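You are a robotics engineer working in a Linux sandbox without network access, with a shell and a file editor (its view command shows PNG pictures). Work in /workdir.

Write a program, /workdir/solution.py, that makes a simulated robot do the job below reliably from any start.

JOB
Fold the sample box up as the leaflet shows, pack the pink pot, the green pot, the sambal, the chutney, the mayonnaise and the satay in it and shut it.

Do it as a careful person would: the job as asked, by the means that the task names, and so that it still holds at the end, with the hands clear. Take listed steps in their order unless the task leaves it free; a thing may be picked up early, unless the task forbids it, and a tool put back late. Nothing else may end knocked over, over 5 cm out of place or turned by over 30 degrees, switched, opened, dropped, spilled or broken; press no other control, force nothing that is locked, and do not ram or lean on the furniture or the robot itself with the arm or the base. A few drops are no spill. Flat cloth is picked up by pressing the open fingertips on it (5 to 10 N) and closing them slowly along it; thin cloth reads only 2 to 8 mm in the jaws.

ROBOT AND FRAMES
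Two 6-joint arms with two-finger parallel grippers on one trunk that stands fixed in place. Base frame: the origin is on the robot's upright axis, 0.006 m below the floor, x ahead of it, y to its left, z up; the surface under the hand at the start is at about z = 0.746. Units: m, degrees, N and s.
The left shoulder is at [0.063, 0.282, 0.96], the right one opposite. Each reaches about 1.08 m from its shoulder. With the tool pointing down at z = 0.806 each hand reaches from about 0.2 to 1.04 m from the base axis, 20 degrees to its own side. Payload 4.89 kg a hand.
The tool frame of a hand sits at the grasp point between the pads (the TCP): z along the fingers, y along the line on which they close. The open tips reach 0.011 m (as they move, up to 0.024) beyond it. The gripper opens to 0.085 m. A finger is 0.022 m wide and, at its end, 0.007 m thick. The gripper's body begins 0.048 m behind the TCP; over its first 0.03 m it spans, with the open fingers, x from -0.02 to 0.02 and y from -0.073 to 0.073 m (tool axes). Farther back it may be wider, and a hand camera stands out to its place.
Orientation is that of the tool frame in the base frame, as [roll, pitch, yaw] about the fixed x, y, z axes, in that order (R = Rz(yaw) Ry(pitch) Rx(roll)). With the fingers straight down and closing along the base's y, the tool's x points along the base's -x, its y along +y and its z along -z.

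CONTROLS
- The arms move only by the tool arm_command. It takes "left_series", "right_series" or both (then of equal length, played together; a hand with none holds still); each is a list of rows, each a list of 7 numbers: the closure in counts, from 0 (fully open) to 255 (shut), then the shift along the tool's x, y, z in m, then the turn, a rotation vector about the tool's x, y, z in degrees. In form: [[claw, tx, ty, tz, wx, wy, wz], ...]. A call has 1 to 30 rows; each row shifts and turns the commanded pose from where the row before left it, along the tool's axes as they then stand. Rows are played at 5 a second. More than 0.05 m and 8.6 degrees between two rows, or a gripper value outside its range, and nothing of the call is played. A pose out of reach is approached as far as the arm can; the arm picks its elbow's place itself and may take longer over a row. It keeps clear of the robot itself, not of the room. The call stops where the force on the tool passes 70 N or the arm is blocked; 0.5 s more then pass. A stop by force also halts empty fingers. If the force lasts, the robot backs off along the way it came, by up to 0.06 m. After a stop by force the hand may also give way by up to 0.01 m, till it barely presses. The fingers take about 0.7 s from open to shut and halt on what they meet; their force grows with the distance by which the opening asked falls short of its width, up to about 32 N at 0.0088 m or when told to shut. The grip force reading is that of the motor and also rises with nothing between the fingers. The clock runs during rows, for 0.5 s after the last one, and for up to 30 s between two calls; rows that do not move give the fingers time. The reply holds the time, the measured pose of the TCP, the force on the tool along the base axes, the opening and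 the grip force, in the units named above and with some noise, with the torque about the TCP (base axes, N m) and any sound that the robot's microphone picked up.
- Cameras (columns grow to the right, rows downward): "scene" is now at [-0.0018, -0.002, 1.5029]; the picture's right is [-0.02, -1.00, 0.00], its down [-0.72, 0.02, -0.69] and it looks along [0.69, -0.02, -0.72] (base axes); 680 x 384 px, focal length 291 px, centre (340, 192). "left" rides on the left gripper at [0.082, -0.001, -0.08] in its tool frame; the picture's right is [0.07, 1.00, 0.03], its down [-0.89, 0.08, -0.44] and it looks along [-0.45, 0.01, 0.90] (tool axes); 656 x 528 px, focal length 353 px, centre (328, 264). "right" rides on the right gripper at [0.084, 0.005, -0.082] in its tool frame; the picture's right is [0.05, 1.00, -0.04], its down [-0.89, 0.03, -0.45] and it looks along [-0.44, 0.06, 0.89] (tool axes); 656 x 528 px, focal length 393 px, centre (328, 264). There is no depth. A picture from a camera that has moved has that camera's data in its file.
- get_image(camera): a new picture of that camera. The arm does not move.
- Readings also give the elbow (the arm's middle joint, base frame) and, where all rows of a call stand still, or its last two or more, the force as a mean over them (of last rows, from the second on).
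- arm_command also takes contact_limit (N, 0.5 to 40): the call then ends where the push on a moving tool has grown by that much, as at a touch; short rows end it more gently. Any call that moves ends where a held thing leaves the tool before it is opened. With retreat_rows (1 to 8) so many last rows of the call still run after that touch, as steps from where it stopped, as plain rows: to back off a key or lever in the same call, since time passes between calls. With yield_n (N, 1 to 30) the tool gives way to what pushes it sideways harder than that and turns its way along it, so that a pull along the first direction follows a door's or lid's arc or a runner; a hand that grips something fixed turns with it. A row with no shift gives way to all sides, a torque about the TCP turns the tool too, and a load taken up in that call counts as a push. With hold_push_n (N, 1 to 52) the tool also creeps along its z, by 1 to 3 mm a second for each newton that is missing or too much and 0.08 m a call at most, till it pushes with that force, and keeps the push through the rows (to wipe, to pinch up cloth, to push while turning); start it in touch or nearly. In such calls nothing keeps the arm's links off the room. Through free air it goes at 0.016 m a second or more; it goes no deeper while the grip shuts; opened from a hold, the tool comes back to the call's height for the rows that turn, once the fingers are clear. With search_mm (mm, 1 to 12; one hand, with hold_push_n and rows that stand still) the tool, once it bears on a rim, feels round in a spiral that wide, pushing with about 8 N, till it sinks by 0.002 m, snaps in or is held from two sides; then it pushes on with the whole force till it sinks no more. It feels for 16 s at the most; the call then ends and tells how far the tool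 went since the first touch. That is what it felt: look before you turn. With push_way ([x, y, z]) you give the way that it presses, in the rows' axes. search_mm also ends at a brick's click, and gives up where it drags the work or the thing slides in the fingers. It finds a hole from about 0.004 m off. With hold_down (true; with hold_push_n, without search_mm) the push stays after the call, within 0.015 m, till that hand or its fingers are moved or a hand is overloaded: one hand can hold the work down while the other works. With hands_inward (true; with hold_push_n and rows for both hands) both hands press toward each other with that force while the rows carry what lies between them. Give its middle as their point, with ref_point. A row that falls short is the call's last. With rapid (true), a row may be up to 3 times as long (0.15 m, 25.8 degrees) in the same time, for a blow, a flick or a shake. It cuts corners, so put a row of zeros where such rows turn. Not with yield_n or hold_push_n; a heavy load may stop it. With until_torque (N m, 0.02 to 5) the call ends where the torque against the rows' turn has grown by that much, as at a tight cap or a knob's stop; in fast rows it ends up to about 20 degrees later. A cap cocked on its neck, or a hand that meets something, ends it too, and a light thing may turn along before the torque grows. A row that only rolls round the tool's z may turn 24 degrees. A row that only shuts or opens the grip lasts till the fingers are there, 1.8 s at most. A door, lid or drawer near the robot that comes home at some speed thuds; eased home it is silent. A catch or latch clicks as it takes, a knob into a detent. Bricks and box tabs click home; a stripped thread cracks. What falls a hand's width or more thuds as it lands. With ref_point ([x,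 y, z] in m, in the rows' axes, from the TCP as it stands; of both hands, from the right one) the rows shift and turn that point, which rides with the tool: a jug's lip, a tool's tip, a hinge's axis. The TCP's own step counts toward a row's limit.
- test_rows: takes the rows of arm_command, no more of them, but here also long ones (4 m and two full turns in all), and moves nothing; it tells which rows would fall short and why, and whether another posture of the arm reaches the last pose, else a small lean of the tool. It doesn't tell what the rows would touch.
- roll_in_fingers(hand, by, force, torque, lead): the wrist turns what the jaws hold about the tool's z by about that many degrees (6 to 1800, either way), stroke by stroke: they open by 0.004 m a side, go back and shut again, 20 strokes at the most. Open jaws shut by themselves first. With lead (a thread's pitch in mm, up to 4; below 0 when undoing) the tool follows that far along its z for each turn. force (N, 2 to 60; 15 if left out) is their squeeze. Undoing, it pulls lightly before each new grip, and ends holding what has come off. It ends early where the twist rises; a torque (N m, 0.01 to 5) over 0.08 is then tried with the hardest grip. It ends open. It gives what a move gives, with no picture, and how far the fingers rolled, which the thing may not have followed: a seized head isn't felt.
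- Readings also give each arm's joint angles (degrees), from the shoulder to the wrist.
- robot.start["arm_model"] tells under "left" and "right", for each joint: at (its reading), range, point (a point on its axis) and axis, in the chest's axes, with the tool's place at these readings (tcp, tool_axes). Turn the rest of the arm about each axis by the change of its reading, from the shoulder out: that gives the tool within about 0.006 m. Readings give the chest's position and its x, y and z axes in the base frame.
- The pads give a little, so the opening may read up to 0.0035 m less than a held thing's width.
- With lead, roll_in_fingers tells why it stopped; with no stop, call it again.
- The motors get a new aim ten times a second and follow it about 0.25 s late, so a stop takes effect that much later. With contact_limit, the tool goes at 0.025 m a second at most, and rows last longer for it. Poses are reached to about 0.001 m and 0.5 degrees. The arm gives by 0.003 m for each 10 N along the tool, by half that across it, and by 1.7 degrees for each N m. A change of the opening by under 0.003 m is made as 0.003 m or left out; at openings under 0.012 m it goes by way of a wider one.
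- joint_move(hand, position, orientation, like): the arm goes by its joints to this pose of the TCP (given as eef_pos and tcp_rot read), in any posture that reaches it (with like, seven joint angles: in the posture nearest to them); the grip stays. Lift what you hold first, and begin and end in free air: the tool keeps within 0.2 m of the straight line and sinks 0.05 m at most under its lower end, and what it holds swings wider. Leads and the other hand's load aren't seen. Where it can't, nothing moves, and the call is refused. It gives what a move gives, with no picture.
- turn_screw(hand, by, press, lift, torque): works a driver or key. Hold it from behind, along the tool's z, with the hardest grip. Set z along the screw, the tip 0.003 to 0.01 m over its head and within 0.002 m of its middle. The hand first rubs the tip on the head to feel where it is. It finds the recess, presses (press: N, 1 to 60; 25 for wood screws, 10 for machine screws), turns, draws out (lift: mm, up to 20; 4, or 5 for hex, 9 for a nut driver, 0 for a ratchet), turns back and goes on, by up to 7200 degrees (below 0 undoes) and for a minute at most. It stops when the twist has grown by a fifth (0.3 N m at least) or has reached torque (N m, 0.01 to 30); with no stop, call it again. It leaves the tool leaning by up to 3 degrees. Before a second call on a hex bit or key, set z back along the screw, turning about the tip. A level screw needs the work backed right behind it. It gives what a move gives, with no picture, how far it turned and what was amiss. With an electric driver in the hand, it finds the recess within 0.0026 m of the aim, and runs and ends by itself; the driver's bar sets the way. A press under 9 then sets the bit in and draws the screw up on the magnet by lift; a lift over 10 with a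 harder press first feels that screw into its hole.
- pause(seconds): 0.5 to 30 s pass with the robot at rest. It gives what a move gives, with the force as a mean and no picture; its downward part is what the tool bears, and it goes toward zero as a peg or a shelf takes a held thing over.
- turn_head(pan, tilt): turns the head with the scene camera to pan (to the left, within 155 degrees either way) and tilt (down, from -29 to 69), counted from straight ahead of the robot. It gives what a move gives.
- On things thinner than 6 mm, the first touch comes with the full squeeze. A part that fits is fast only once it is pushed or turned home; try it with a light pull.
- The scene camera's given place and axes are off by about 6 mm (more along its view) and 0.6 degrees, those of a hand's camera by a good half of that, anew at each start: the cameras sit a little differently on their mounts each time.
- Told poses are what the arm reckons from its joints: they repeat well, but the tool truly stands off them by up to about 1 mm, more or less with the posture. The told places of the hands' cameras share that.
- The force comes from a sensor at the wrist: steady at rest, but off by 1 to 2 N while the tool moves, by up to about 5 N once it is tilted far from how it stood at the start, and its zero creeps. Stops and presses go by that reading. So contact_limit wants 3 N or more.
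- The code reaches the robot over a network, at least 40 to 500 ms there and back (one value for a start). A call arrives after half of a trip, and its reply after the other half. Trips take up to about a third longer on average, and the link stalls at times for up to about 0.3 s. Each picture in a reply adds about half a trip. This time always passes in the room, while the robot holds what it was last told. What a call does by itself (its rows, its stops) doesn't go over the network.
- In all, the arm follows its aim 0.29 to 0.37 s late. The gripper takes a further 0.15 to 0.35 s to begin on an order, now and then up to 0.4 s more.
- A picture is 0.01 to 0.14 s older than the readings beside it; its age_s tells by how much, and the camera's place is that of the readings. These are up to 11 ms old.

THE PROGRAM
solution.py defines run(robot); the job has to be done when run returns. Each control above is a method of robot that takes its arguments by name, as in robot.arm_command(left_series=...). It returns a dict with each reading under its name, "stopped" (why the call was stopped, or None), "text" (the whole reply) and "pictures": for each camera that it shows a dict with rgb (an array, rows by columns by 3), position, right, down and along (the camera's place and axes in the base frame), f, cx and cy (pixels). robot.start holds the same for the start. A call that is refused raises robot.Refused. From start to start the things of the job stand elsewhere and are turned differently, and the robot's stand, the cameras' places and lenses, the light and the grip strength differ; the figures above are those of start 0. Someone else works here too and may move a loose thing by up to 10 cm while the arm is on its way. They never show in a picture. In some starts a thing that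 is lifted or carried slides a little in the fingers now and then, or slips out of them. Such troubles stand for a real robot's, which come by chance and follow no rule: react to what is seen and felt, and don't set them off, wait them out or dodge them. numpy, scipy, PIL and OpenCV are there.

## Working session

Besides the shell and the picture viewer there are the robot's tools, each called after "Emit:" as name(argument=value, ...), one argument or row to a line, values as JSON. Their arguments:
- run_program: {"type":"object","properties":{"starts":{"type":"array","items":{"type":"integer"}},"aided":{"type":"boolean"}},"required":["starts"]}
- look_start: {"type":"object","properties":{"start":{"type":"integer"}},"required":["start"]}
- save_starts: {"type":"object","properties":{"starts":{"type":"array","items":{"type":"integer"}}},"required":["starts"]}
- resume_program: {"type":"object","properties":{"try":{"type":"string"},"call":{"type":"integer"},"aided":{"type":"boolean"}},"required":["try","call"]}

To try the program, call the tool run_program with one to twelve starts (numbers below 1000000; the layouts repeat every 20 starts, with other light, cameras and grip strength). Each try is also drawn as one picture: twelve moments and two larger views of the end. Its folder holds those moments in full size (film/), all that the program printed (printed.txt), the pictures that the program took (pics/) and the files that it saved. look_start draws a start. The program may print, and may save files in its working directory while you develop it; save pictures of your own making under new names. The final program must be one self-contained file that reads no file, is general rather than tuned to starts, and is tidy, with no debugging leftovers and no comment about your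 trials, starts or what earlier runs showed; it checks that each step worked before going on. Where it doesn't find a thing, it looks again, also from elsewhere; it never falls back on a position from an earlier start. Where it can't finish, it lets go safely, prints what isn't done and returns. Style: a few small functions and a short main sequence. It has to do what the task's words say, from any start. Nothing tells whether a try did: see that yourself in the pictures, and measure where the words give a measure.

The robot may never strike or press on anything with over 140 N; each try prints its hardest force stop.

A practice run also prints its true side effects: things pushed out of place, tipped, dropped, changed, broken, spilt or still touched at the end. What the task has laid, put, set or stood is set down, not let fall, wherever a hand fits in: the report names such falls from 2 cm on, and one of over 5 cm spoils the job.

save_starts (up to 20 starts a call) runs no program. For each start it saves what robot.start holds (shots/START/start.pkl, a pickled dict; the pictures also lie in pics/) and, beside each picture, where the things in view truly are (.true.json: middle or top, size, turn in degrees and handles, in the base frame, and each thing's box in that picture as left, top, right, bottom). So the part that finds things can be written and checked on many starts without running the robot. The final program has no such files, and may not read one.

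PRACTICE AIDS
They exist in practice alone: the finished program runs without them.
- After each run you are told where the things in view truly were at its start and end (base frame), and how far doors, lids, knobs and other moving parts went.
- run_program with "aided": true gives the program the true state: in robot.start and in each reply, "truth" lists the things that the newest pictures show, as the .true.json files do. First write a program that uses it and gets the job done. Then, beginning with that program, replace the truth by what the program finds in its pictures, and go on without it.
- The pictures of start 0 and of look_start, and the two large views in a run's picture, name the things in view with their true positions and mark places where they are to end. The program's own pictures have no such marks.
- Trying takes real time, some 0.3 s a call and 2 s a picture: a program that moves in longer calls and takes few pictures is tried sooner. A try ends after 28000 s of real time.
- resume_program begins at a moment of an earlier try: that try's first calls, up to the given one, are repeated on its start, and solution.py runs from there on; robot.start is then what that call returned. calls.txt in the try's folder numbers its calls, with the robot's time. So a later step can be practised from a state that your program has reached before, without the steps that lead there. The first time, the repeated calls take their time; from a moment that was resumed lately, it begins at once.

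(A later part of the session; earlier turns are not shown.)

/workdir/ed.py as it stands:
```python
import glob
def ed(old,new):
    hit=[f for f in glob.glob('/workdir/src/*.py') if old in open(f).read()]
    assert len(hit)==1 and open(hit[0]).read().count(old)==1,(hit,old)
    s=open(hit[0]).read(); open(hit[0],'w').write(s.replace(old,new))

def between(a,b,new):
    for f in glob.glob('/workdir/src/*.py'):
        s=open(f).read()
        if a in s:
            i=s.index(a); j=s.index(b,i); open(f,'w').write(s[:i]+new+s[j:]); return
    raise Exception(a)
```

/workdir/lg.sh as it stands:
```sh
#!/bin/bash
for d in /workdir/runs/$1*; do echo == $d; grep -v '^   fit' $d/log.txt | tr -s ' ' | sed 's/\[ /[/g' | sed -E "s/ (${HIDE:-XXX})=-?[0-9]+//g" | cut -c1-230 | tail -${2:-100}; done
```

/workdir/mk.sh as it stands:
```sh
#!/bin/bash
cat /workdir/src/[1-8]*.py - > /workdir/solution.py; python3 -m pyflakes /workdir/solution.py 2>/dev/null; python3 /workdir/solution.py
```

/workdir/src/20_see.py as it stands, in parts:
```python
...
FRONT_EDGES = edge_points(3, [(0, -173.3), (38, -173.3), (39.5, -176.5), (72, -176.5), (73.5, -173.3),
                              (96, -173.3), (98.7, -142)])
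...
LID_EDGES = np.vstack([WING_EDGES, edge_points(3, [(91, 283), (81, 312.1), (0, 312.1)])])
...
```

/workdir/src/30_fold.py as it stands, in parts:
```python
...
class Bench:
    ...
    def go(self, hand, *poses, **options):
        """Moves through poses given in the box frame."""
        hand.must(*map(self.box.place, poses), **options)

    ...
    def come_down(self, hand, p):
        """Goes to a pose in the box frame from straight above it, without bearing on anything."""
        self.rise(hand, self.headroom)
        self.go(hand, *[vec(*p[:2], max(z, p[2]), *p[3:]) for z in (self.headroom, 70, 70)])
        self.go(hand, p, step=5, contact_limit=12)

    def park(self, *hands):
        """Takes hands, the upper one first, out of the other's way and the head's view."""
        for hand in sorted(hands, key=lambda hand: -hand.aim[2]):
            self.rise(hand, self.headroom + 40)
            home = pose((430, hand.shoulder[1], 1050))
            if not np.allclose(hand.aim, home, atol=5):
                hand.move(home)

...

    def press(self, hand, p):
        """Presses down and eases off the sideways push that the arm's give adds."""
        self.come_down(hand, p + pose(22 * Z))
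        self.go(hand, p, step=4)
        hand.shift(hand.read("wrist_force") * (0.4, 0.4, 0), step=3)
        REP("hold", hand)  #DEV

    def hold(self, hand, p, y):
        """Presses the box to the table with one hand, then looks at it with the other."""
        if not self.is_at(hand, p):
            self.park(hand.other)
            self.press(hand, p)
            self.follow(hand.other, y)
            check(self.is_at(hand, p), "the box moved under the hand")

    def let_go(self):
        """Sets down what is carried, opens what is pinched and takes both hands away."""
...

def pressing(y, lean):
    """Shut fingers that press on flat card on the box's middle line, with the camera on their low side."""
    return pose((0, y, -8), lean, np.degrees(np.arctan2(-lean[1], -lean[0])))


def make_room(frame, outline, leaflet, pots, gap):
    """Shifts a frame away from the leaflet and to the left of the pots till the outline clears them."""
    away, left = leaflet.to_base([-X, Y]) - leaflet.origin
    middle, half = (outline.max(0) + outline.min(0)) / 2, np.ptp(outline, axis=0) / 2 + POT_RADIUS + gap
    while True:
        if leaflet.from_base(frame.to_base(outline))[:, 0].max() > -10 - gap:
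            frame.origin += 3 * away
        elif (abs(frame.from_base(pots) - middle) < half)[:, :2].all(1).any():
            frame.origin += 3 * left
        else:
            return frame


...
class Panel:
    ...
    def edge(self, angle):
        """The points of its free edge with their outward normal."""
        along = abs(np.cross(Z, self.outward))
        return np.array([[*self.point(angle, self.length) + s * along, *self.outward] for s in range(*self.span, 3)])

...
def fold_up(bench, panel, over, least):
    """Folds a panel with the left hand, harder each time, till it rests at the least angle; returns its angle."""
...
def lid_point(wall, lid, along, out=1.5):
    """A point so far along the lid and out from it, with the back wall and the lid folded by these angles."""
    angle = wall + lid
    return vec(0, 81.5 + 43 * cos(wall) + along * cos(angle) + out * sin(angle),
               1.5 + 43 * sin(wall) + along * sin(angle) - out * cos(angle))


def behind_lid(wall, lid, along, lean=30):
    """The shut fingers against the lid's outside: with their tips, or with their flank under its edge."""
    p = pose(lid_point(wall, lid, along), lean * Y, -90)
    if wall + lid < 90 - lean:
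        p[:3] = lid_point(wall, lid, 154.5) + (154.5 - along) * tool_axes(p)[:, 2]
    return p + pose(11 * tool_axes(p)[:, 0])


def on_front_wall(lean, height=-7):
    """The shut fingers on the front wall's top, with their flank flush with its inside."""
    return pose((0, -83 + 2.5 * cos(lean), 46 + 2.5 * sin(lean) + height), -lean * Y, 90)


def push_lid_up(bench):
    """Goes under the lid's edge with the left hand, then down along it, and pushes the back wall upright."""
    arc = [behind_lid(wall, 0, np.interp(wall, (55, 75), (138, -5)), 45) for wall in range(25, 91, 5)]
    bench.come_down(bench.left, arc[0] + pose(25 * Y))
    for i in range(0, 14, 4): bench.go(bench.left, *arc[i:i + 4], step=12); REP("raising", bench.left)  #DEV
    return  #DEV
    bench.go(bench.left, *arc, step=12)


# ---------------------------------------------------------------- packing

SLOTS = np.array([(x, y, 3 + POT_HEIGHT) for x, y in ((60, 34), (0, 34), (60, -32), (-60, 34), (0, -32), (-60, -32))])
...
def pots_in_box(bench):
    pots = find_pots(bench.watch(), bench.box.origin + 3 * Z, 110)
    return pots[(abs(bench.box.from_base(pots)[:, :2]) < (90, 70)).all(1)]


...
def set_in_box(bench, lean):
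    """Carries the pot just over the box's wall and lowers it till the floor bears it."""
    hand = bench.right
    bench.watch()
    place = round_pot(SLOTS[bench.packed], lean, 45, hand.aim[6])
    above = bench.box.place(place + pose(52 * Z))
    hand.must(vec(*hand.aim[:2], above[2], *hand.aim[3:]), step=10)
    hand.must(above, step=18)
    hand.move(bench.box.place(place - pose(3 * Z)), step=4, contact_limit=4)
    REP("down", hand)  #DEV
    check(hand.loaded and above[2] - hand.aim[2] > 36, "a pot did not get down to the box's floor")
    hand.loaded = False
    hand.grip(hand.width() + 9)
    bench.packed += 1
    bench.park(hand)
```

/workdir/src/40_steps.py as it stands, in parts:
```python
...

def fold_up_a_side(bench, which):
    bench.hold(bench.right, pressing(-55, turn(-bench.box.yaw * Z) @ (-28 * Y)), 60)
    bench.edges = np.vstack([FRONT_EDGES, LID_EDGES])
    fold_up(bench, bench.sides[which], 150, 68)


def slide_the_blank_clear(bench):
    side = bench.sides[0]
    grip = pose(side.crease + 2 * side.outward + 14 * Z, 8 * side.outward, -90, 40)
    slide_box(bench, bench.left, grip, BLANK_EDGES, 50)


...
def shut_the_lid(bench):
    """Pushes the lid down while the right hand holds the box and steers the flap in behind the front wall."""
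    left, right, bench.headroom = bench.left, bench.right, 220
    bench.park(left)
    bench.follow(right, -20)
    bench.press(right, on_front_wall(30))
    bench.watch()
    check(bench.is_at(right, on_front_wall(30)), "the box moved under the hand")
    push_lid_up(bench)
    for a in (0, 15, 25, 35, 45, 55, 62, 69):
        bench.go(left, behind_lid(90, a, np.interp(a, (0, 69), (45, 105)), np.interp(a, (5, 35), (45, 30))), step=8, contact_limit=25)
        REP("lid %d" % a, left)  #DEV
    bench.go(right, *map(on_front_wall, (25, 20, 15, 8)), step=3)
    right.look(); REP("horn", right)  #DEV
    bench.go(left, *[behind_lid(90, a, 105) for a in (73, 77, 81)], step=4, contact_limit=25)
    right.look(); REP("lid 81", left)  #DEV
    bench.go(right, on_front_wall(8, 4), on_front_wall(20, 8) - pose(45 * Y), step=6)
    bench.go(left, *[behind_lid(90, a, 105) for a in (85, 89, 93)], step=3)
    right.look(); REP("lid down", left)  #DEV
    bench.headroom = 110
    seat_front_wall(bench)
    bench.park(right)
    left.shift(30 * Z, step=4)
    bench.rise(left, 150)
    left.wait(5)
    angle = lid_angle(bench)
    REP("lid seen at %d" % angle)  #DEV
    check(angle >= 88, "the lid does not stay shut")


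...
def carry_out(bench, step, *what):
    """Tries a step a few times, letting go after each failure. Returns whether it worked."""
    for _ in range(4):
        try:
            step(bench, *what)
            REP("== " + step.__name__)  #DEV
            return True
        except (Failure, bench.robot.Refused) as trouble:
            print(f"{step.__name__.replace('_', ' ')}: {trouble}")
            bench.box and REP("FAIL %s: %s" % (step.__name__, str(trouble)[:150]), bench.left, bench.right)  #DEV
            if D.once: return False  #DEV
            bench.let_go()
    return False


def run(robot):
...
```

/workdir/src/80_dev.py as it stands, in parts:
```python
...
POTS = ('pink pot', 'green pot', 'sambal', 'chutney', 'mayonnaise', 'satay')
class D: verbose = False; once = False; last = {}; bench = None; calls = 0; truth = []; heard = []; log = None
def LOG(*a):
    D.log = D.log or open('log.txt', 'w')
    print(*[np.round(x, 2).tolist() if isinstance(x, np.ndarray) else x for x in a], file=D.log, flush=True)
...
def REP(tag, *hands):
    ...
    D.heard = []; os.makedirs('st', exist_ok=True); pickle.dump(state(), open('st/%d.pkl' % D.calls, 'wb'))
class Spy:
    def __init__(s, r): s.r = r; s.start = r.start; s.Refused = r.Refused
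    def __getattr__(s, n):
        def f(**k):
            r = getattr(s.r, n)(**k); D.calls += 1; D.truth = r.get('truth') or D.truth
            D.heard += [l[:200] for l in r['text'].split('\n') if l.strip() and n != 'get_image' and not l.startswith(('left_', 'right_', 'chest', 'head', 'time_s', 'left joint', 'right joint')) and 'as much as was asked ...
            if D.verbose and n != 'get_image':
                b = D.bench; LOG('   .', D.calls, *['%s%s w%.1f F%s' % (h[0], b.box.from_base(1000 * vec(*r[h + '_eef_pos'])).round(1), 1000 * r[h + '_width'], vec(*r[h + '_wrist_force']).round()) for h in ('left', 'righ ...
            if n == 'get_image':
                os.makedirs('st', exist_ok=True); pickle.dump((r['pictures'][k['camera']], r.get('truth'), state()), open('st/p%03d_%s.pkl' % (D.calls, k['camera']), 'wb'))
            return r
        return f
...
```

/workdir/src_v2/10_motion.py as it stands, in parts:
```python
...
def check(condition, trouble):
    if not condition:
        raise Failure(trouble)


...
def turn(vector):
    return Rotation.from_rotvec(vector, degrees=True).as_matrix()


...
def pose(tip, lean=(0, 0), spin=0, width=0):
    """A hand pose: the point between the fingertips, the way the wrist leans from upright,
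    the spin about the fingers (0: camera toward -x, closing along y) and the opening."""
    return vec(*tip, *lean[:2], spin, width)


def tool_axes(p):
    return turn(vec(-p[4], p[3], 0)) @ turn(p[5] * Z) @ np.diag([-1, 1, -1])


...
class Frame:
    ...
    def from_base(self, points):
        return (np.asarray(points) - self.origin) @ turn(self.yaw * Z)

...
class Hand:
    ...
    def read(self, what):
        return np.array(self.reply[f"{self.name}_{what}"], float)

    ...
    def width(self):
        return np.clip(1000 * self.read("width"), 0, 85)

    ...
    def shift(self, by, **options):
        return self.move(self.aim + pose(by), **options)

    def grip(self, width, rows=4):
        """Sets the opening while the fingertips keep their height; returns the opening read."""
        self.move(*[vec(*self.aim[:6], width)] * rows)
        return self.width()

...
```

```bash
cd /workdir && ./lg.sh 044 200 | grep -vE ' (pushed|lifted|hover|== pack|== fold_up|== fold_in|hold|over) '
```

```text
== /workdir/runs/044_start13
17 found [15.7 1.5 0. ] e[0 -1 0]
17 == find_the_blank e[0 -1 0]
35 seen at 81 e[1 0 0] RFE=-1 RS=80
35 == fold_up_a_side e[1 0 0]
46 carried [616.9 311.5 744.7] l[102 20 14] w2.8 F[-1 0 0] e[-1 -2 0] RBE=-1 RS=82
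50 == slide_the_blank_clear e[0 0 0] RS=80
59 == sight_in_the_right_hand e[-1 -2 0] right hand out of reach, approached as far as the arm can: row 8 (row 8: joint 3 at its end (1 is at the shoulder); short by 0.015 m and 6.0 degrees)
77 seen at 29 e[0 -1 0]
89 seen at 29 e[0 -1 0]
101 seen at 2 e[0 0 0]
101 FAIL fold_up_a_side: the card does not stay up l[7 52 255] w60.1 F[0 0 0] r[-7 -53 7] w0.0 F[5 -4 24] e[0 0 0]
== /workdir/runs/044_start3
17 found [11.3 2. 0. ] e[0 -1 0]
17 == find_the_blank e[0 -1 0]
35 seen at 83 e[0 0 0] LFE=-1 LS=82
35 == fold_up_a_side e[0 0 0]
45 carried [576.2 172.4 746.9] l[-103 19 14] w2.9 F[0 1 0] e[1 -1 0] LBE=-1
49 == slide_the_blank_clear e[-2 -1 0]
58 == sight_in_the_right_hand e[0 -1 0]
76 seen at 80 e[0 0 -1] RS=80
76 == fold_up_a_side e[0 0 -1]
84 ear seen at 90 e[0 0 -1] LBE=90 LS=76
84 == fold_in_a_back_ear e[0 0 -1]
92 ear seen at 90 e[0 0 0] RS=73
92 == fold_in_a_back_ear e[0 0 0]
108 ear seen at 80 e[0 0 0] LFE=81 LS=78
108 == fold_in_a_front_ear e[0 0 0]
116 ear seen at 78 e[0 0 0] RFE=80 RS=77
116 == fold_in_a_front_ear e[0 0 0]
125 front up 56 r[-10 -145 211] w59.5 F[-1 0 0] e[0 1 0]
125 == crease_the_front_wall e[0 1 0]
128 roof r[0 -53 54] w0.0 F[-2 -11 15] e[0 1 0] FW=93 IW=18 LFE=107 RFE=109 WT=58
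132 ratchet l[-101 24 18] w2.9 F[-1 1 -1] e[0 4 0] FW=91 IW=17 LFE=99 LS=92 RS=85 WT=71
137 ratchet l[102 26 19] w3.1 F[0 0 1] e[0 4 1] IW=14 LFE=90 LS=88 RFE=90 RS=92 WT=75
156 shut r[-1 -79 16] w9.6 F[1 0 -3] e[-1 -1 0] IW=108 WT=72
157 == roll_the_front_wall e[-1 -1 0] FW=90 IW=104 WT=75
161 seat r[-2 -75 46] w0.0 F[-10 -5 36] e[-1 -1 0] IW=87 WT=92 heard: click, click
162 == lock_the_front_wall e[-1 -1 0]
173 carried [585. 110. 746.9] r[-1 -78 24] w9.6 F[-1 0 0] e[0 0 0] RS=90
177 == slide_the_box_nearer e[0 0 0]
190 tipped r[-1 80 167] w0.0 F[0 -7 13] l[2 100 8] w0.0 F[2 0 39] e[1 85 0] TILT92 BW=92 LBE=116 RBE=116
193 tray seen at 39 e[1 18 0] TILT39 BW=39 LBE=89 RBE=89
193 == fold_the_back_wall e[1 18 0] TILT39
213 seen at 76 e[0 17 0] TILT39 LF=74
213 == fold_up_a_lid_flap e[0 17 0] TILT39
225 seen at 95 e[-1 17 0] TILT39 LLW=93
225 == fold_up_a_lid_flap e[-1 17 0] TILT39
237 seen at 92 e[-1 17 -1] TILT39 RLW=92
237 == fold_up_a_lid_flap e[-1 17 -1] TILT39
246 lift l[-1 215 152] w2.9 F[0 2 0] e[4 1 0] BW=45 LF=79
248 == set_the_box_on_its_floor e[4 2 0] LF=75
253 seat r[-1 -76 46] w0.0 F[-9 -5 38] e[-1 1 0]
256 == press_the_front_wall_home e[-1 1 0]
268 grip 44 19.9 r[380 -161 15] w48.5 F[-2 0 1] e[-1 1 -1]
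273 down r[63 38 17] w48.5 F[-2 -1 2] pin[57. 32. 19.] t0 e[-1 1 -1]
276 == pack_a_pot e[-1 1 -1]
288 grip 44 16.6 r[241 -181 15] w48.7 F[-1 0 0] e[-2 1 -1]
293 down r[0 34 19] w48.5 F[0 0 1] may[1. 36. 19.] t0 e[-1 2 0]
296 == pack_a_pot e[-1 2 0]
309 grip 44 19.2 r[265 -279 14] w49.2 F[-1 0 0] e[-1 1 -1] stopped in row 4 (right hand): the held thing left the tool; the commanded pose is now the measured one stopped in row 1 (right hand): the held thing left the tool; the co
314 down r[60 -32 17] w49.2 F[-1 -1 1] e[-1 2 0] sat[60. -31. 19.] t0
317 == pack_a_pot e[-1 2 0]
330 grip 44 16.8 r[166 -260 14] w49.2 F[-1 0 0] e[-1 1 -1] stopped in row 4 (right hand): the held thing left the tool; the commanded pose is now the measured one stopped in row 1 (right hand): the held thing left the tool; the co
335 down r[-59 35 17] w49.2 F[-1 0 1] gre[-59. 35. 19.] t0 e[-1 2 -1]
338 == pack_a_pot e[-1 2 -1]
351 grip 41 20.9 r[13 -248 15] w47.5 F[-1 0 0] e[-1 1 -1]
356 down r[-1 -32 17] w47.5 F[0 0 1] sam[0. -31. 19.] t0 e[-1 1 -1]
359 == pack_a_pot e[-1 1 -1]
372 grip 41 19.6 r[-25 -194 13] w47.3 F[-1 0 0] e[-1 1 -1]
377 down r[-61 -32 16] w47.5 F[-1 -1 2] chu[-61. -32. 19.] t0 e[-1 1 -1]
380 == pack_a_pot e[-1 1 -1]
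382 counted e[-1 1 -1]
382 == count_the_pots e[-1 1 -1]
394 raising l[0 229 109] w0.0 F[0 1 -2] e[-1 1 -1]
395 raising l[0 163 119] w0.0 F[1 1 -2] e[-1 1 -1] BW=59 L=2
396 raising l[0 97 30] w0.0 F[0 3 -2] e[-2 1 -1] BW=82 L=0
397 raising l[0 91 31] w0.0 F[0 4 -2] e[-2 1 -1] BW=90 LBE=90 RBE=90
398 lid 0 l[0 90 82] w0.0 F[1 2 -3] e[-2 1 -1] IW=88 L=3
399 lid 15 l[0 77 94] w0.0 F[0 4 -3] chu[-61. -33. 21.] t3 gre[-60. 32. 24.] t3 may[1. 33. 24.] t3 pin[56. 31. 24.] t3 sam[-1. -32. 21.] t3 e[-2 1 -1] TILT3 L=12 WT=91 sat[60. -33. 21.] t3
400 lid 25 l[0 64 100] w0.0 F[0 4 -2] e[-2 1 -1] TILT2 L=24
401 lid 35 l[0 49 102] w0.0 F[1 4 -1] chu[-61. -32. 19.] t0 gre[-59. 33. 19.] t0 may[1. 34. 19.] t0 pin[56. 31. 19.] t0 sam[-1. -31. 19.] t0 e[-2 1 -1] L=35 sat[60. -32. 19.] t0
402 lid 45 l[0 32 100] w0.0 F[1 2 0] e[-2 1 -1] L=45
403 lid 55 l[0 16 95] w0.0 F[0 3 0] e[-2 1 -1] L=54
404 lid 62 l[0 5 87] w0.0 F[1 2 0] e[-2 1 -1] L=62
405 lid 69 l[-1 -7 79] w0.0 F[1 2 0] e[-2 1 -1] L=70
407 horn r[0 -81 46] w0.0 F[-7 -7 19] e[-1 2 0] LF=92
409 lid 81 l[0 -12 59] w0.0 F[0 3 2] e[-1 2 0] L=84 LF=95
412 lid down l[1 -14 47] w0.0 F[-5 1 29] e[-1 2 0] L=92 LF=88
416 seat r[1 -75 46] w0.0 F[-11 -3 38] sam[2. -30. 19.] t0 e[0 2 0]
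424 lid seen at 90 e[0 2 0]
424 == shut_the_lid e[0 2 0]
```

```bash
cd /workdir; ./lg.sh 044_start13 40 | cut -c1-300
```

```text
== /workdir/runs/044_start13
17 found [15.7 1.5 0. ] e[0 -1 0]
17 == find_the_blank e[0 -1 0]
21 hold r[0 -55 7] w0.0 F[1 -2 23] e[1 -1 0]
27 pushed l[113 22 3] w55.2 F[14 3 5] e[-3 -1 0]
28 lifted l[95 22 44] w54.7 F[10 3 6] e[-5 -1 1] RS=52
31 over 150 l[48 21 26] w54.5 F[2 1 7] e[-4 -1 1] RBE=-4 RFE=-4 RS=136
35 seen at 81 e[1 0 0] RFE=-1 RS=80
35 == fold_up_a_side e[1 0 0]
46 carried [616.9 311.5 744.7] l[102 20 14] w2.8 F[-1 0 0] e[-1 -2 0] RBE=-1 RS=82
50 == slide_the_blank_clear e[0 0 0] RS=80
59 == sight_in_the_right_hand e[-1 -2 0] right hand out of reach, approached as far as the arm can: row 8 (row 8: joint 3 at its end (1 is at the shoulder); short by 0.015 m and 6.0 degrees)
63 hold r[0 -55 7] w0.0 F[1 3 23] e[-1 -2 0]
69 pushed l[-113 20 3] w55.2 F[-14 3 8] e[3 -2 -1]
70 lifted l[-91 20 41] w54.0 F[1 -1 1] e[6 -3 -2]
73 over 150 l[-47 19 23] w54.0 F[0 0 1] e[5 -3 -2]
77 seen at 29 e[0 -1 0]
81 pushed l[-114 20 3] w55.2 F[-16 2 6] e[2 -1 -1]
82 lifted l[-90 20 41] w54.0 F[1 -1 1] e[6 -2 -2]
85 over 150 l[-47 19 23] w54.0 F[1 -1 1] e[5 -2 -2]
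89 seen at 29 e[0 -1 0]
93 pushed l[-113 19 3] w56.0 F[-20 4 12] e[2 -1 -1]
94 lifted l[-88 19 41] w54.0 F[2 -1 1] e[7 -2 -2]
97 over 150 l[-46 19 23] w54.0 F[1 -1 1] e[6 -2 -2]
101 seen at 2 e[0 0 0]
101 FAIL fold_up_a_side: the card does not stay up l[7 52 255] w60.1 F[0 0 0] r[-7 -53 7] w0.0 F[5 -4 24] e[0 0 0]
```

View /workdir/runs/044_start3/film.png

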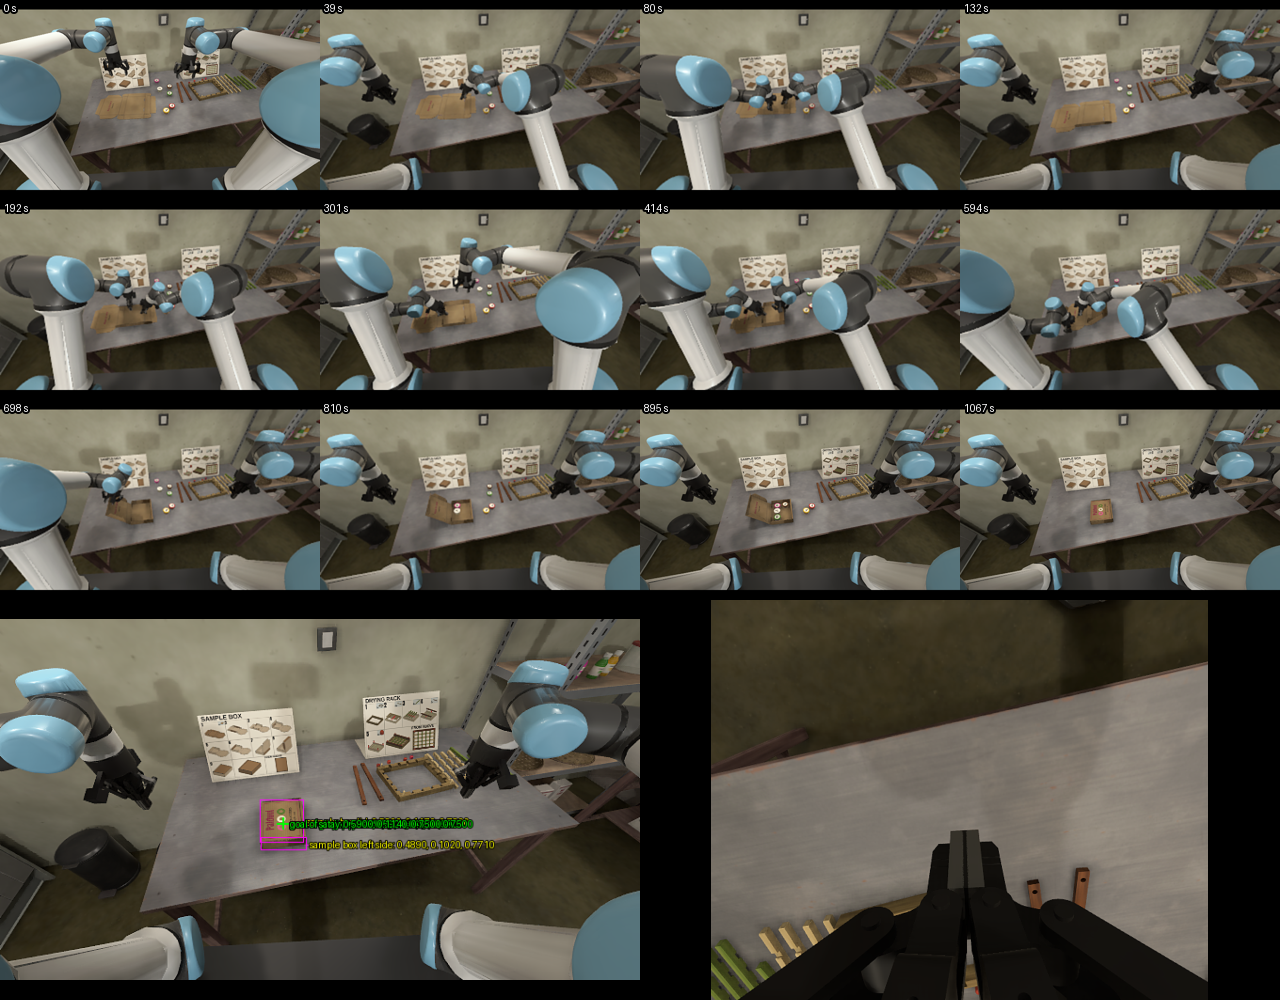

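```bash
cd /workdir && python3 - <<'E'
from ed import ed, between
between('    def press(self', '    def hold(self', '''    def press(self, hand, p, force=38):
        """Presses down with this force and eases off the sideways push that the arm's give adds."""
        self.come_down(hand, p + pose(22 * Z))
        self.go(hand, p, step=4)
        for _ in range(2):
            hand.shift(np.clip(0.4 * (hand.read("wrist_force") - force * Z), -8, 8), step=3)
        REP("hold", hand)  #DEV

''')
between('def pressing(', 'def make_room', '''def pressing(y, lean, x=0):
    """Shut fingers that press on flat card, with the camera on their low side."""
    return pose((x, y, -8), lean, np.degrees(np.arctan2(-lean[1], -lean[0])))


''')
between('def fold_up_a_side', 'def slide_the_blank_clear', '''def fold_up_a_side(bench, which):
    side, lean = bench.sides[which], turn(-bench.box.yaw * Z) @ (-28 * Y)
    toward = max(0, lean @ side.outward)
    bench.hold(bench.right, pressing(-12 - toward, lean, -(10 + toward) * side.outward[0]), 60)
    bench.edges = np.vstack([FRONT_EDGES, LID_EDGES])
    fold_up(bench, side, 150, 68)


''')
between('def behind_lid', 'def on_front_wall', '''def behind_lid(wall, lid, along=105):
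    """The shut fingers against the lid's outside: with their tips, or with their flank under its edge."""
    p = pose(lid_point(wall, lid, along), 30 * Y, -90)
    if wall + lid < 60:
        p[:3] = lid_point(wall, lid, 154.5) + (154.5 - along) * tool_axes(p)[:, 2]
    return p + pose(11 * tool_axes(p)[:, 0])


''')
between('def push_lid_up', '# ---------------------------------------------------------------- packing', '')
between('    push_lid_up(bench)\n', '    bench.go(right, *map(on_front_wall', '''    bench.come_down(left, behind_lid(25, 0, 138) + pose(25 * Y))
    bench.go(left, *[behind_lid(wall, 0, np.interp(wall, (60, 90), (138, 105))) for wall in range(25, 91, 5)], step=12)
    REP("up", left)  #DEV
    bench.go(left, *[behind_lid(90, a) for a in range(6, 70, 7)], step=8, contact_limit=25)
    REP("lid 69", left)  #DEV
''')
ed("bench.press(right, on_front_wall(30))","bench.press(right, on_front_wall(30), 15)")
ed('''    hand.grip(hand.width() + 9)
    bench.packed += 1
    bench.park(hand)
''','''    hand.grip(hand.width() + 9)
    bench.park(hand)
    pots = bench.box.from_base(pots_in_box(bench))
    check(cdist(pots, SLOTS[[bench.packed]]).min(initial=99) < 15, "a pot does not stand in its place")
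    bench.packed += 1
''')
ed('''            break
    bench.let_go()
''','''            break
    bench.let_go()
    END()  #DEV
''')
ed("class Spy:", '''def END():
    LOG('END', ' '.join('%s=%.0f' % (''.join(w[0] for w in k.split()[2:]).upper(), v) for k, v in sorted(D.last.items()) if k not in POTS), *[D.bench.box.from_base(D.last[k]).round() for k in POTS if k in D.last])
class Spy:''')
E
cat > sm.sh <<'E'
#!/bin/bash
for d in /workdir/runs/$1*; do echo == $d; grep -av '^   fit' $d/log.txt | tr -s ' ' | sed 's/\[ /[/g' > /tmp/l.txt
echo seen $(grep -aoE '(seen at|front up) [0-9]+' /tmp/l.txt | awk '{print $3}') grips $(grep -aE '^[0-9]+ grip' /tmp/l.txt | awk '{printf "%d ", $4}')
grep -aE 'FAIL|END|reach|passed its|blocked|thud|touch' /tmp/l.txt | cut -c1-330; done
E
chmod +x sm.sh; ./mk.sh </dev/null
```

```text
(no output)
```

Emit:
run_program(
  starts=[13,0,1,2],
  aided=true,
)

```text
start 13: the program ran to its end; ended at 691 s after 262 calls; force stops 0; side effects: none; picture: runs/045_start13/film.png
truly, at the start (base frame, m): sample box middle [0.638, 0.249, 0.745], turned 94.0 degrees; pink pot middle [0.762, -0.037, 0.759], turned 158.0 degrees; sample box inside top [0.637, 0.249, 0.747], turned 94.0 degrees; green pot middle [0.691, 0.063, 0.759], turned -131.0 degrees; sambal middle [0.632, -0.017, 0.759], turned -57.0 degrees; chutney middle [0.558, -0.014, 0.759], turned -93.0 degrees; mayonnaise middle [0.903, -0.082, 0.759], turned 78.0 degrees; satay middle [0.883, -0.16, 0.759], turned -134.0 degrees; top rail middle [0.635, -0.244, 0.75], turned -11.0 degrees; top rail middle [0.67, -0.155, 0.75], turned -15.0 degrees; sample box right back ear middle [0.528, 0.366, 0.745], turned to 0.0 degrees (shut 90.0, open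 0.0); sample box right lid wing middle [0.427, 0.35, 0.745], turned to 0.0 degrees (shut 90.0, open 0.0); sample box back wall middle [0.535, 0.243, 0.745], turned to -0.0 degrees (shut 90.0, open 0.0); sample box lid middle [0.437, 0.237, 0.745], turned to 0.0 degrees (shut 90.0, open 0.0); sample box right side middle [0.631, 0.372, 0.745], turned to 0.0 degrees (shut 90.0, open 0.0); sample box lid flap middle [0.344, 0.231, 0.745], turned to 0.0 degrees (shut 90.0, open 0.0)
truly, at the end (base frame, m): sample box middle [0.597, 0.219, 0.796], turned 4.0 degrees; pink pot middle [0.762, -0.037, 0.759], turned 158.0 degrees; sample box inside top [0.596, 0.221, 0.796], turned 4.0 degrees; green pot middle [0.691, 0.063, 0.759], turned -131.0 degrees; sambal middle [0.632, -0.017, 0.759], turned -57.0 degrees; chutney middle [0.558, -0.014, 0.759], turned -93.0 degrees; mayonnaise middle [0.903, -0.082, 0.759], turned 78.0 degrees; satay middle [0.883, -0.16, 0.759], turned -134.0 degrees; sample box left lid wing middle [0.471, 0.398, 0.746], turned to 0.1 degrees (shut 90.0, open 0.0); sample box left side middle [0.494, 0.226, 0.813], turned to 89.0 degrees (shut 90.0, open 0.0); sample box left back ear middle [0.514, 0.288, 0.765], turned to 90.3 degrees (shut 90.0, open 0.0); sample box wall top middle [0.599, 0.184, 0.878], turned to 88.3 degrees (shut 90.0, open 0.0); sample box lid middle [0.585, 0.402, 0.745], turned to -0.0 degrees (shut 90.0, open 0.0); rack frame middle [0.605, -0.442, 0.772], turned -105.0 degrees; sample box lid flap middle [0.579, 0.496, 0.746], turned to 0.0 degrees (shut 90.0, open 0.0); sample box front wall middle [0.6, 0.168, 0.864], turned to 89.3 degrees (shut 90.0, open 0.0)
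truly, parts that move: sample box right back ear turns from 90 (shut) to 0 (open) degrees: 0 at the start, -7.7 to 153.8 on the way, 88.1 at the end; sample box right lid wing turns from 90 (shut) to 0 (open) degrees: 0 at the start, 0 to 0.1 on the way, 0.1 at the end; sample box back wall turns from 90 (shut) to 0 (open) degrees: -0 at the start, -0.2 to 91 on the way, 38.1 at the end; sample box lid turns from 90 (shut) to 0 (open) degrees: 0 at the start, 0 to 0.4 on the way, -0 at the end; sample box right side turns from 90 (shut) to 0 (open) degrees: 0 at the start, 0 to 138 on the way, 89 at the end; sample box lid flap turns from 90 (shut) to 0 (open) degrees: 0 at the start, 0 to 0 on the way, 0 at the end; sample box front wall turns from 90 (shut) to 0 (open) degrees: -0 at the start, -0 to 92.9 on the way, 89.3 at the end; sample box left side turns from 90 (shut) to 0 (open) degrees: 0 at the start, 0 to 139.1 on the way, 89 at the end
fold in a front ear: the right hand did not get there: out of reach
fold up a lid flap: the box moved under the hand
fold up a lid flap: the box moved under the hand
fold up a lid flap: the box moved under the hand
fold up a lid flap: the box moved under the hand
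Not done: fold up a lid flap, fold up a lid flap, fold up a lid flap, set the box on its floor, press the front wall home, pack a pot, pack a pot, pack a pot, pack a pot, pack a pot, pack a pot, count the pots, shut the lid

start 0: the program ran to its end; ended at 1159 s after 443 calls; force stops 0; side effects: none; picture: runs/045_start0/film.png
truly, at the start (base frame, m): sample box middle [0.673, 0.187, 0.748], turned 16.0 degrees; pink pot middle [0.946, -0.086, 0.761], turned -31.0 degrees; sample box inside top [0.673, 0.188, 0.749], turned 16.0 degrees; green pot middle [0.73, -0.007, 0.761], turned 15.0 degrees; sambal middle [0.797, -0.04, 0.761], turned -141.0 degrees; chutney middle [0.545, -0.164, 0.761], turned 158.0 degrees; mayonnaise middle [0.706, -0.141, 0.761], turned -55.0 degrees; satay middle [0.542, -0.036, 0.761], turned 75.0 degrees; sample box back wall middle [0.644, 0.286, 0.748], turned to -0.0 degrees (shut 90.0, open 0.0); sample box right back ear middle [0.763, 0.32, 0.748], turned to 0.0 degrees (shut 90.0, open 0.0); sample box lid middle [0.617, 0.38, 0.748], turned to 0.0 degrees (shut 90.0, open 0.0); sample box right lid wing middle [0.725, 0.414, 0.748], turned to 0.0 degrees (shut 90.0, open 0.0); top rail middle [0.732, -0.256, 0.753], turned 6.0 degrees; sample box right side middle [0.792, 0.221, 0.748], turned to 0.0 degrees (shut 90.0, open 0.0); sample box left back ear middle [0.527, 0.251, 0.748], turned to 0.0 degrees (shut 90.0, open 0.0); rack frame middle [0.745, -0.443, 0.774], turned -84.0 degrees
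truly, at the end (base frame, m): sample box middle [0.581, 0.132, 0.748], turned 4.0 degrees; sample box back wall middle [0.575, 0.214, 0.77], turned to 86.9 degrees (shut 90.0, open 0.0); sample box left lid wing middle [0.485, 0.129, 0.776], turned to 93.4 degrees (shut 90.0, open 0.0); sample box lid middle [0.58, 0.139, 0.793], turned to 91.7 degrees (shut 90.0, open 0.0); sample box left side middle [0.48, 0.125, 0.77], turned to 89.5 degrees (shut 90.0, open 0.0); rack frame middle [0.745, -0.443, 0.774], turned -84.0 degrees
truly, parts that move: sample box back wall turns from 90 (shut) to 0 (open) degrees: -0 at the start, -0.1 to 91.6 on the way, 86.9 at the end; sample box right back ear turns from 90 (shut) to 0 (open) degrees: 0 at the start, -5.8 to 154 on the way, 89.3 at the end; sample box lid turns from 90 (shut) to 0 (open) degrees: 0 at the start, -0.5 to 92.3 on the way, 91.7 at the end; sample box right lid wing turns from 90 (shut) to 0 (open) degrees: 0 at the start, 0 to 156.9 on the way, 93.2 at the end; sample box right side turns from 90 (shut) to 0 (open) degrees: 0 at the start, 0 to 137.2 on the way, 89.4 at the end; sample box left back ear turns from 90 (shut) to 0 (open) degrees: 0 at the start, -10.9 to 154.7 on the way, 89.3 at the end; sample box left lid wing turns from 90 (shut) to 0 (open) degrees: 0 at the start, 0 to 157.2 on the way, 93.4 at the end; sample box lid flap turns from 90 (shut) to 0 (open) degrees: 0 at the start, 0 to 130.8 on the way, 87.5 at the end

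start 1: the program ran to its end; ended at 769 s after 252 calls; force stops 1, the hardest at 70 N; side effects: none; picture: runs/045_start1/film.png
truly, at the start (base frame, m): sample box middle [0.548, 0.305, 0.749], turned 32.0 degrees; pink pot middle [0.768, -0.058, 0.763], turned -50.0 degrees; sample box inside top [0.547, 0.306, 0.75], turned 32.0 degrees; green pot middle [0.606, 0.079, 0.763], turned -143.0 degrees; sambal middle [0.614, -0.043, 0.763], turned -32.0 degrees; chutney middle [0.896, -0.05, 0.763], turned 132.0 degrees; mayonnaise middle [0.696, 0.078, 0.763], turned -81.0 degrees; satay middle [0.46, 0.068, 0.763], turned -149.0 degrees; sample box back wall middle [0.494, 0.392, 0.749], turned to -0.0 degrees (shut 90.0, open 0.0); sample box left back ear middle [0.389, 0.327, 0.749], turned to 0.0 degrees (shut 90.0, open 0.0); sample box lid middle [0.442, 0.476, 0.749], turned to 0.0 degrees (shut 90.0, open 0.0); sample box left side middle [0.443, 0.24, 0.749], turned to 0.0 degrees (shut 90.0, open 0.0); sample box right back ear middle [0.599, 0.456, 0.749], turned to 0.0 degrees (shut 90.0, open 0.0); sample box right side middle [0.653, 0.369, 0.749], turned to 0.0 degrees (shut 90.0, open 0.0); sample box left lid wing middle [0.344, 0.419, 0.749], turned to 0.0 degrees (shut 90.0, open 0.0); sample box right lid wing middle [0.537, 0.538, 0.749], turned to 0.0 degrees (shut 90.0, open 0.0)
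truly, at the end (base frame, m): sample box middle [0.586, 0.234, 0.799], turned 4.0 degrees; pink pot middle [0.768, -0.058, 0.763], turned -50.0 degrees; sample box inside top [0.585, 0.236, 0.799], turned 4.0 degrees; green pot middle [0.607, 0.075, 0.763], turned -142.0 degrees; sambal middle [0.614, -0.043, 0.763], turned -32.0 degrees; chutney middle [0.896, -0.05, 0.763], turned 132.0 degrees; mayonnaise middle [0.696, 0.078, 0.763], turned -81.0 degrees; satay middle [0.46, 0.068, 0.763], turned -149.0 degrees; sample box left side middle [0.483, 0.24, 0.816], turned to 89.3 degrees (shut 90.0, open 0.0); sample box left lid wing middle [0.459, 0.412, 0.749], turned to 0.1 degrees (shut 90.0, open 0.0); sample box wall top middle [0.588, 0.198, 0.881], turned to 90.0 degrees (shut 90.0, open 0.0); sample box left back ear middle [0.503, 0.304, 0.767], turned to 88.5 degrees (shut 90.0, open 0.0); sample box front wall middle [0.589, 0.183, 0.866], turned to 89.3 degrees (shut 90.0, open 0.0); sample box lid middle [0.572, 0.417, 0.749], turned to -0.0 degrees (shut 90.0, open 0.0); sample box lid flap middle [0.566, 0.511, 0.749], turned to 0.0 degrees (shut 90.0, open 0.0); sample box back wall middle [0.579, 0.32, 0.749], turned to 37.9 degrees (shut 90.0, open 0.0)
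truly, parts that move: sample box back wall turns from 90 (shut) to 0 (open) degrees: -0 at the start, -0.1 to 90.5 on the way, 37.9 at the end; sample box left back ear turns from 90 (shut) to 0 (open) degrees: 0 at the start, -14 to 153 on the way, 88.5 at the end; sample box lid turns from 90 (shut) to 0 (open) degrees: 0 at the start, 0 to 0.4 on the way, -0 at the end; sample box left side turns from 90 (shut) to 0 (open) degrees: 0 at the start, 0 to 141 on the way, 89.3 at the end; sample box right back ear turns from 90 (shut) to 0 (open) degrees: 0 at the start, -7.1 to 154 on the way, 89.1 at the end; sample box right side turns from 90 (shut) to 0 (open) degrees: 0 at the start, 0 to 137.8 on the way, 89.2 at the end; sample box left lid wing turns from 90 (shut) to 0 (open) degrees: 0 at the start, 0 to 0.1 on the way, 0.1 at the end; sample box right lid wing turns from 90 (shut) to 0 (open) degrees: 0 at the start, 0 to 0.1 on the way, 0.1 at the end
fold up a lid flap: the box moved under the hand
fold up a lid flap: the box moved under the hand
fold up a lid flap: the box moved under the hand
fold up a lid flap: the box moved under the hand
Not done: fold up a lid flap, fold up a lid flap, fold up a lid flap, set the box on its floor, press the front wall home, pack a pot, pack a pot, pack a pot, pack a pot, pack a pot, pack a pot, count the pots, shut the lid

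start 2: the program ran to its end; ended at 676 s after 266 calls; force stops 0; side effects: none; picture: runs/045_start2/film.png
truly, at the start (base frame, m): sample box middle [0.681, 0.31, 0.739], turned 27.0 degrees; pink pot middle [0.518, 0.046, 0.753], turned -111.0 degrees; sample box inside top [0.68, 0.312, 0.74], turned 27.0 degrees; green pot middle [0.801, -0.045, 0.753], turned -139.0 degrees; sambal middle [0.676, -0.072, 0.753], turned -158.0 degrees; chutney middle [0.905, -0.015, 0.753], turned 4.0 degrees; mayonnaise middle [0.561, -0.082, 0.753], turned -81.0 degrees; satay middle [0.704, 0.046, 0.753], turned 36.0 degrees; top rail middle [0.7, -0.147, 0.743], turned 1.0 degrees; top rail middle [0.701, -0.198, 0.743], turned 0.0 degrees; sample box back wall middle [0.633, 0.402, 0.739], turned to -0.0 degrees (shut 90.0, open 0.0); sample box right back ear middle [0.743, 0.458, 0.739], turned to 0.0 degrees (shut 90.0, open 0.0); sample box lid middle [0.589, 0.489, 0.739], turned to 0.0 degrees (shut 90.0, open 0.0); sample box right lid wing middle [0.688, 0.543, 0.739], turned to 0.0 degrees (shut 90.0, open 0.0); rack frame middle [0.67, -0.39, 0.765], turned -93.0 degrees; sample box right side middle [0.79, 0.366, 0.739], turned to 0.0 degrees (shut 90.0, open 0.0)
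truly, at the end (base frame, m): sample box middle [0.576, 0.301, 0.739], turned 5.0 degrees; pink pot middle [0.518, 0.046, 0.753], turned -111.0 degrees; sample box inside top [0.575, 0.303, 0.74], turned 5.0 degrees; green pot middle [0.801, -0.045, 0.753], turned -139.0 degrees; sambal middle [0.676, -0.072, 0.753], turned -158.0 degrees; chutney middle [0.905, -0.015, 0.753], turned 4.0 degrees; mayonnaise middle [0.561, -0.082, 0.753], turned -81.0 degrees; satay middle [0.704, 0.046, 0.753], turned 36.0 degrees; sample box left back ear middle [0.489, 0.372, 0.763], turned to 89.4 degrees (shut 90.0, open 0.0); sample box left side middle [0.472, 0.292, 0.76], turned to 83.5 degrees (shut 90.0, open 0.0); sample box left lid wing middle [0.445, 0.494, 0.739], turned to 0.0 degrees (shut 90.0, open 0.0); sample box back wall middle [0.567, 0.404, 0.739], turned to 0.0 degrees (shut 90.0, open 0.0); sample box lid middle [0.558, 0.501, 0.739], turned to -0.0 degrees (shut 90.0, open 0.0); sample box right back ear middle [0.649, 0.386, 0.763], turned to 89.8 degrees (shut 90.0, open 0.0); sample box inner wall middle [0.583, 0.213, 0.789], turned to 41.2 degrees (shut 90.0, open 0.0); sample box lid flap middle [0.55, 0.595, 0.739], turned to 0.0 degrees (shut 90.0, open 0.0)
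truly, parts that move: sample box back wall turns from 90 (shut) to 0 (open) degrees: -0 at the start, -0 to 0.2 on the way, 0 at the end; sample box right back ear turns from 90 (shut) to 0 (open) degrees: 0 at the start, -7.3 to 155.2 on the way, 89.8 at the end; sample box lid turns from 90 (shut) to 0 (open) degrees: 0 at the start, -0.2 to 0 on the way, -0 at the end; sample box right lid wing turns from 90 (shut) to 0 (open) degrees: 0 at the start, 0 to 0 on the way, 0 at the end; sample box right side turns from 90 (shut) to 0 (open) degrees: 0 at the start, 0 to 137.9 on the way, 81.7 at the end; sample box left lid wing turns from 90 (shut) to 0 (open) degrees: 0 at the start, 0 to 0 on the way, 0 at the end; sample box left back ear turns from 90 (shut) to 0 (open) degrees: 0 at the start, -13.4 to 152.9 on the way, 89.4 at the end; sample box lid flap turns from 90 (shut) to 0 (open) degrees: 0 at the start, 0 to 0 on the way, 0 at the end
lock the front wall: the front wall's tabs did not click home
lock the front wall: the front wall's tabs did not click home
lock the front wall: the front wall's tabs did not click home
lock the front wall: the front wall's tabs did not click home
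Not done: lock the front wall, slide the box nearer, fold the back wall, fold up a lid flap, fold up a lid flap, fold up a lid flap, set the box on its floor, press the front wall home, pack a pot, pack a pot, pack a pot, pack a pot, pack a pot, pack a pot, count the pots, shut the lid
```

```bash
cd /workdir; ./sm.sh 045
```

```text
== /workdir/runs/045_start0
seen 83 82 92 90 80 76 56 40 79 95 96 89 grips 18 15 18 18 18 16
END BW=91 FW=90 IW=88 LBE=90 LFE=91 LLW=94 LS=88 L=92 LF=88 RBE=89 RFE=90 RLW=93 RS=90 WT=92 [61.0, 35.0, 18.0] [59.0, -32.0, 18.0] [0.0, 36.0, 18.0] [-60.0, -32.0, 18.0] [-59.0, 36.0, 18.0] [0.0, -31.0, 18.0]
== /workdir/runs/045_start1
seen 85 83 90 90 80 78 52 39 grips
59 == sight_in_the_right_hand e[1 -1 0] right hand out of reach, approached as far as the arm can: row 7 (row 7: joint 3 at its end (1 is at the shoulder); short by 0.007 m and 3.0 degrees)
172 shut r[0 -80 18] w9.1 F[0 -2 2] e[-1 -3 0] FW=90 IW=110 LFE=90 RFE=90 WT=70 stopped in row 3 (right hand): the force on the tool passed its limit at 70 N (the readings are from after the stop); the commanded pose is now the measured one stopped in row 8 (right hand): the held thing left the tool; the commanded pose is now th
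219 FAIL fold_up_a_lid_flap: the box moved under the hand l[12 219 255] w60.0 F[1 0 1] r[-3 181 5] w0.0 F[0 -1 34] e[0 16 0] TILT38
229 FAIL fold_up_a_lid_flap: the box moved under the hand l[16 220 255] w60.0 F[0 0 1] r[-2 183 5] w0.0 F[0 2 34] e[-1 16 0] TILT38
239 FAIL fold_up_a_lid_flap: the box moved under the hand l[16 220 255] w60.0 F[1 0 1] r[-2 184 5] w0.0 F[0 1 33] e[-1 17 0] TILT38
249 FAIL fold_up_a_lid_flap: the box moved under the hand l[16 219 255] w60.7 F[0 0 0] r[-2 184 5] w0.0 F[-2 -1 34] e[-1 16 0] TILT38
END BW=38 FW=90 IW=90 LBE=89 LFE=90 LS=89 RBE=90 RFE=90 RS=89 WT=90 [160.0, -289.0, 16.0] [9.0, -145.0, 16.0] [8.0, -263.0, 16.0] [288.0, -290.0, 16.0] [98.0, -148.0, 16.0] [-138.0, -141.0, 16.0]
== /workdir/runs/045_start13
seen 82 83 92 88 74 92 55 39 grips
60 == sight_in_the_right_hand e[-1 -1 0] right hand out of reach, approached as far as the arm can: row 7 (row 7: joint 3 at its end (1 is at the shoulder); short by 0.005 m and 2.0 degrees)
122 FAIL fold_in_a_front_ear: the right hand did not get there: out of reach l[1 51 7] w0.0 F[1 0 37] r[127 -106 115] w0.0 F[0 0 0] e[-1 -1 0] right hand out of reach, approached as far as the arm can: row 13 (row 13: joint 3 at its end (1 is at the shoulder); short by 0.007 m and 3.0 degrees)
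131 hold l[-1 50 7] w0.0 F[1 0 39] e[-2 -2 0] right hand out of reach, approached as far as the arm can: row 2 (row 2: joint 3 at its end (1 is at the shoulder); short by 0.018 m and 0.0 degrees)
229 FAIL fold_up_a_lid_flap: the box moved under the hand l[14 220 255] w60.3 F[0 0 0] r[2 181 6] w0.0 F[-1 0 36] e[0 17 0] TILT38
239 FAIL fold_up_a_lid_flap: the box moved under the hand l[14 222 256] w60.3 F[0 0 0] r[3 180 6] w0.0 F[0 0 34] e[0 17 0] TILT38
249 FAIL fold_up_a_lid_flap: the box moved under the hand l[15 222 256] w60.1 F[1 0 0] r[4 181 6] w0.0 F[0 0 35] e[0 17 0] TILT38
259 FAIL fold_up_a_lid_flap: the box moved under the hand l[15 222 256] w60.1 F[0 -1 0] r[3 181 6] w0.0 F[-1 -1 36] e[0 17 0] TILT38
END BW=38 FW=89 IW=91 LBE=90 LFE=90 LS=88 RBE=88 RFE=90 RS=89 WT=88 [148.0, -249.0, 14.0] [83.0, -145.0, 14.0] [19.0, -221.0, 14.0] [-54.0, -213.0, 14.0] [286.0, -303.0, 14.0] [261.0, -380.0, 14.0]
== /workdir/runs/045_start2
seen 83 82 90 90 80 76 51 grips
59 == sight_in_the_right_hand e[0 -1 0] right hand out of reach, approached as far as the arm can: row 10 (row 10: joint 3 at its end (1 is at the shoulder); short by 0.014 m and 6.0 degrees)
187 FAIL lock_the_front_wall: the front wall's tabs did not click home l[2 60 7] w0.0 F[2 1 42] r[54 -78 55] w0.0 F[0 0 0] e[0 -2 0] FW=52 IW=45 RFE=81 RS=82 WT=64
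212 FAIL lock_the_front_wall: the front wall's tabs did not click home l[4 61 7] w0.0 F[0 -1 40] r[55 -78 54] w0.0 F[0 -1 0] e[0 -2 0] FW=51 IW=45 RFE=81 RS=82 WT=64
237 FAIL lock_the_front_wall: the front wall's tabs did not click home l[2 61 7] w0.0 F[0 -1 40] r[55 -78 55] w0.0 F[0 0 0] e[0 -2 0] IW=45 RFE=81 RS=82 WT=64
262 FAIL lock_the_front_wall: the front wall's tabs did not click home l[2 62 7] w0.0 F[0 -1 40] r[55 -78 54] w0.0 F[0 0 0] e[0 -2 0] IW=45 RFE=81 RS=82 WT=64
END FW=52 IW=45 LBE=90 LFE=90 LS=90 RBE=90 RFE=81 RS=82 WT=64 [-82.0, -251.0, 16.0] [192.0, -366.0, 16.0] [66.0, -382.0, 16.0] [299.0, -345.0, 16.0] [-50.0, -382.0, 16.0] [104.0, -267.0, 16.0]
```

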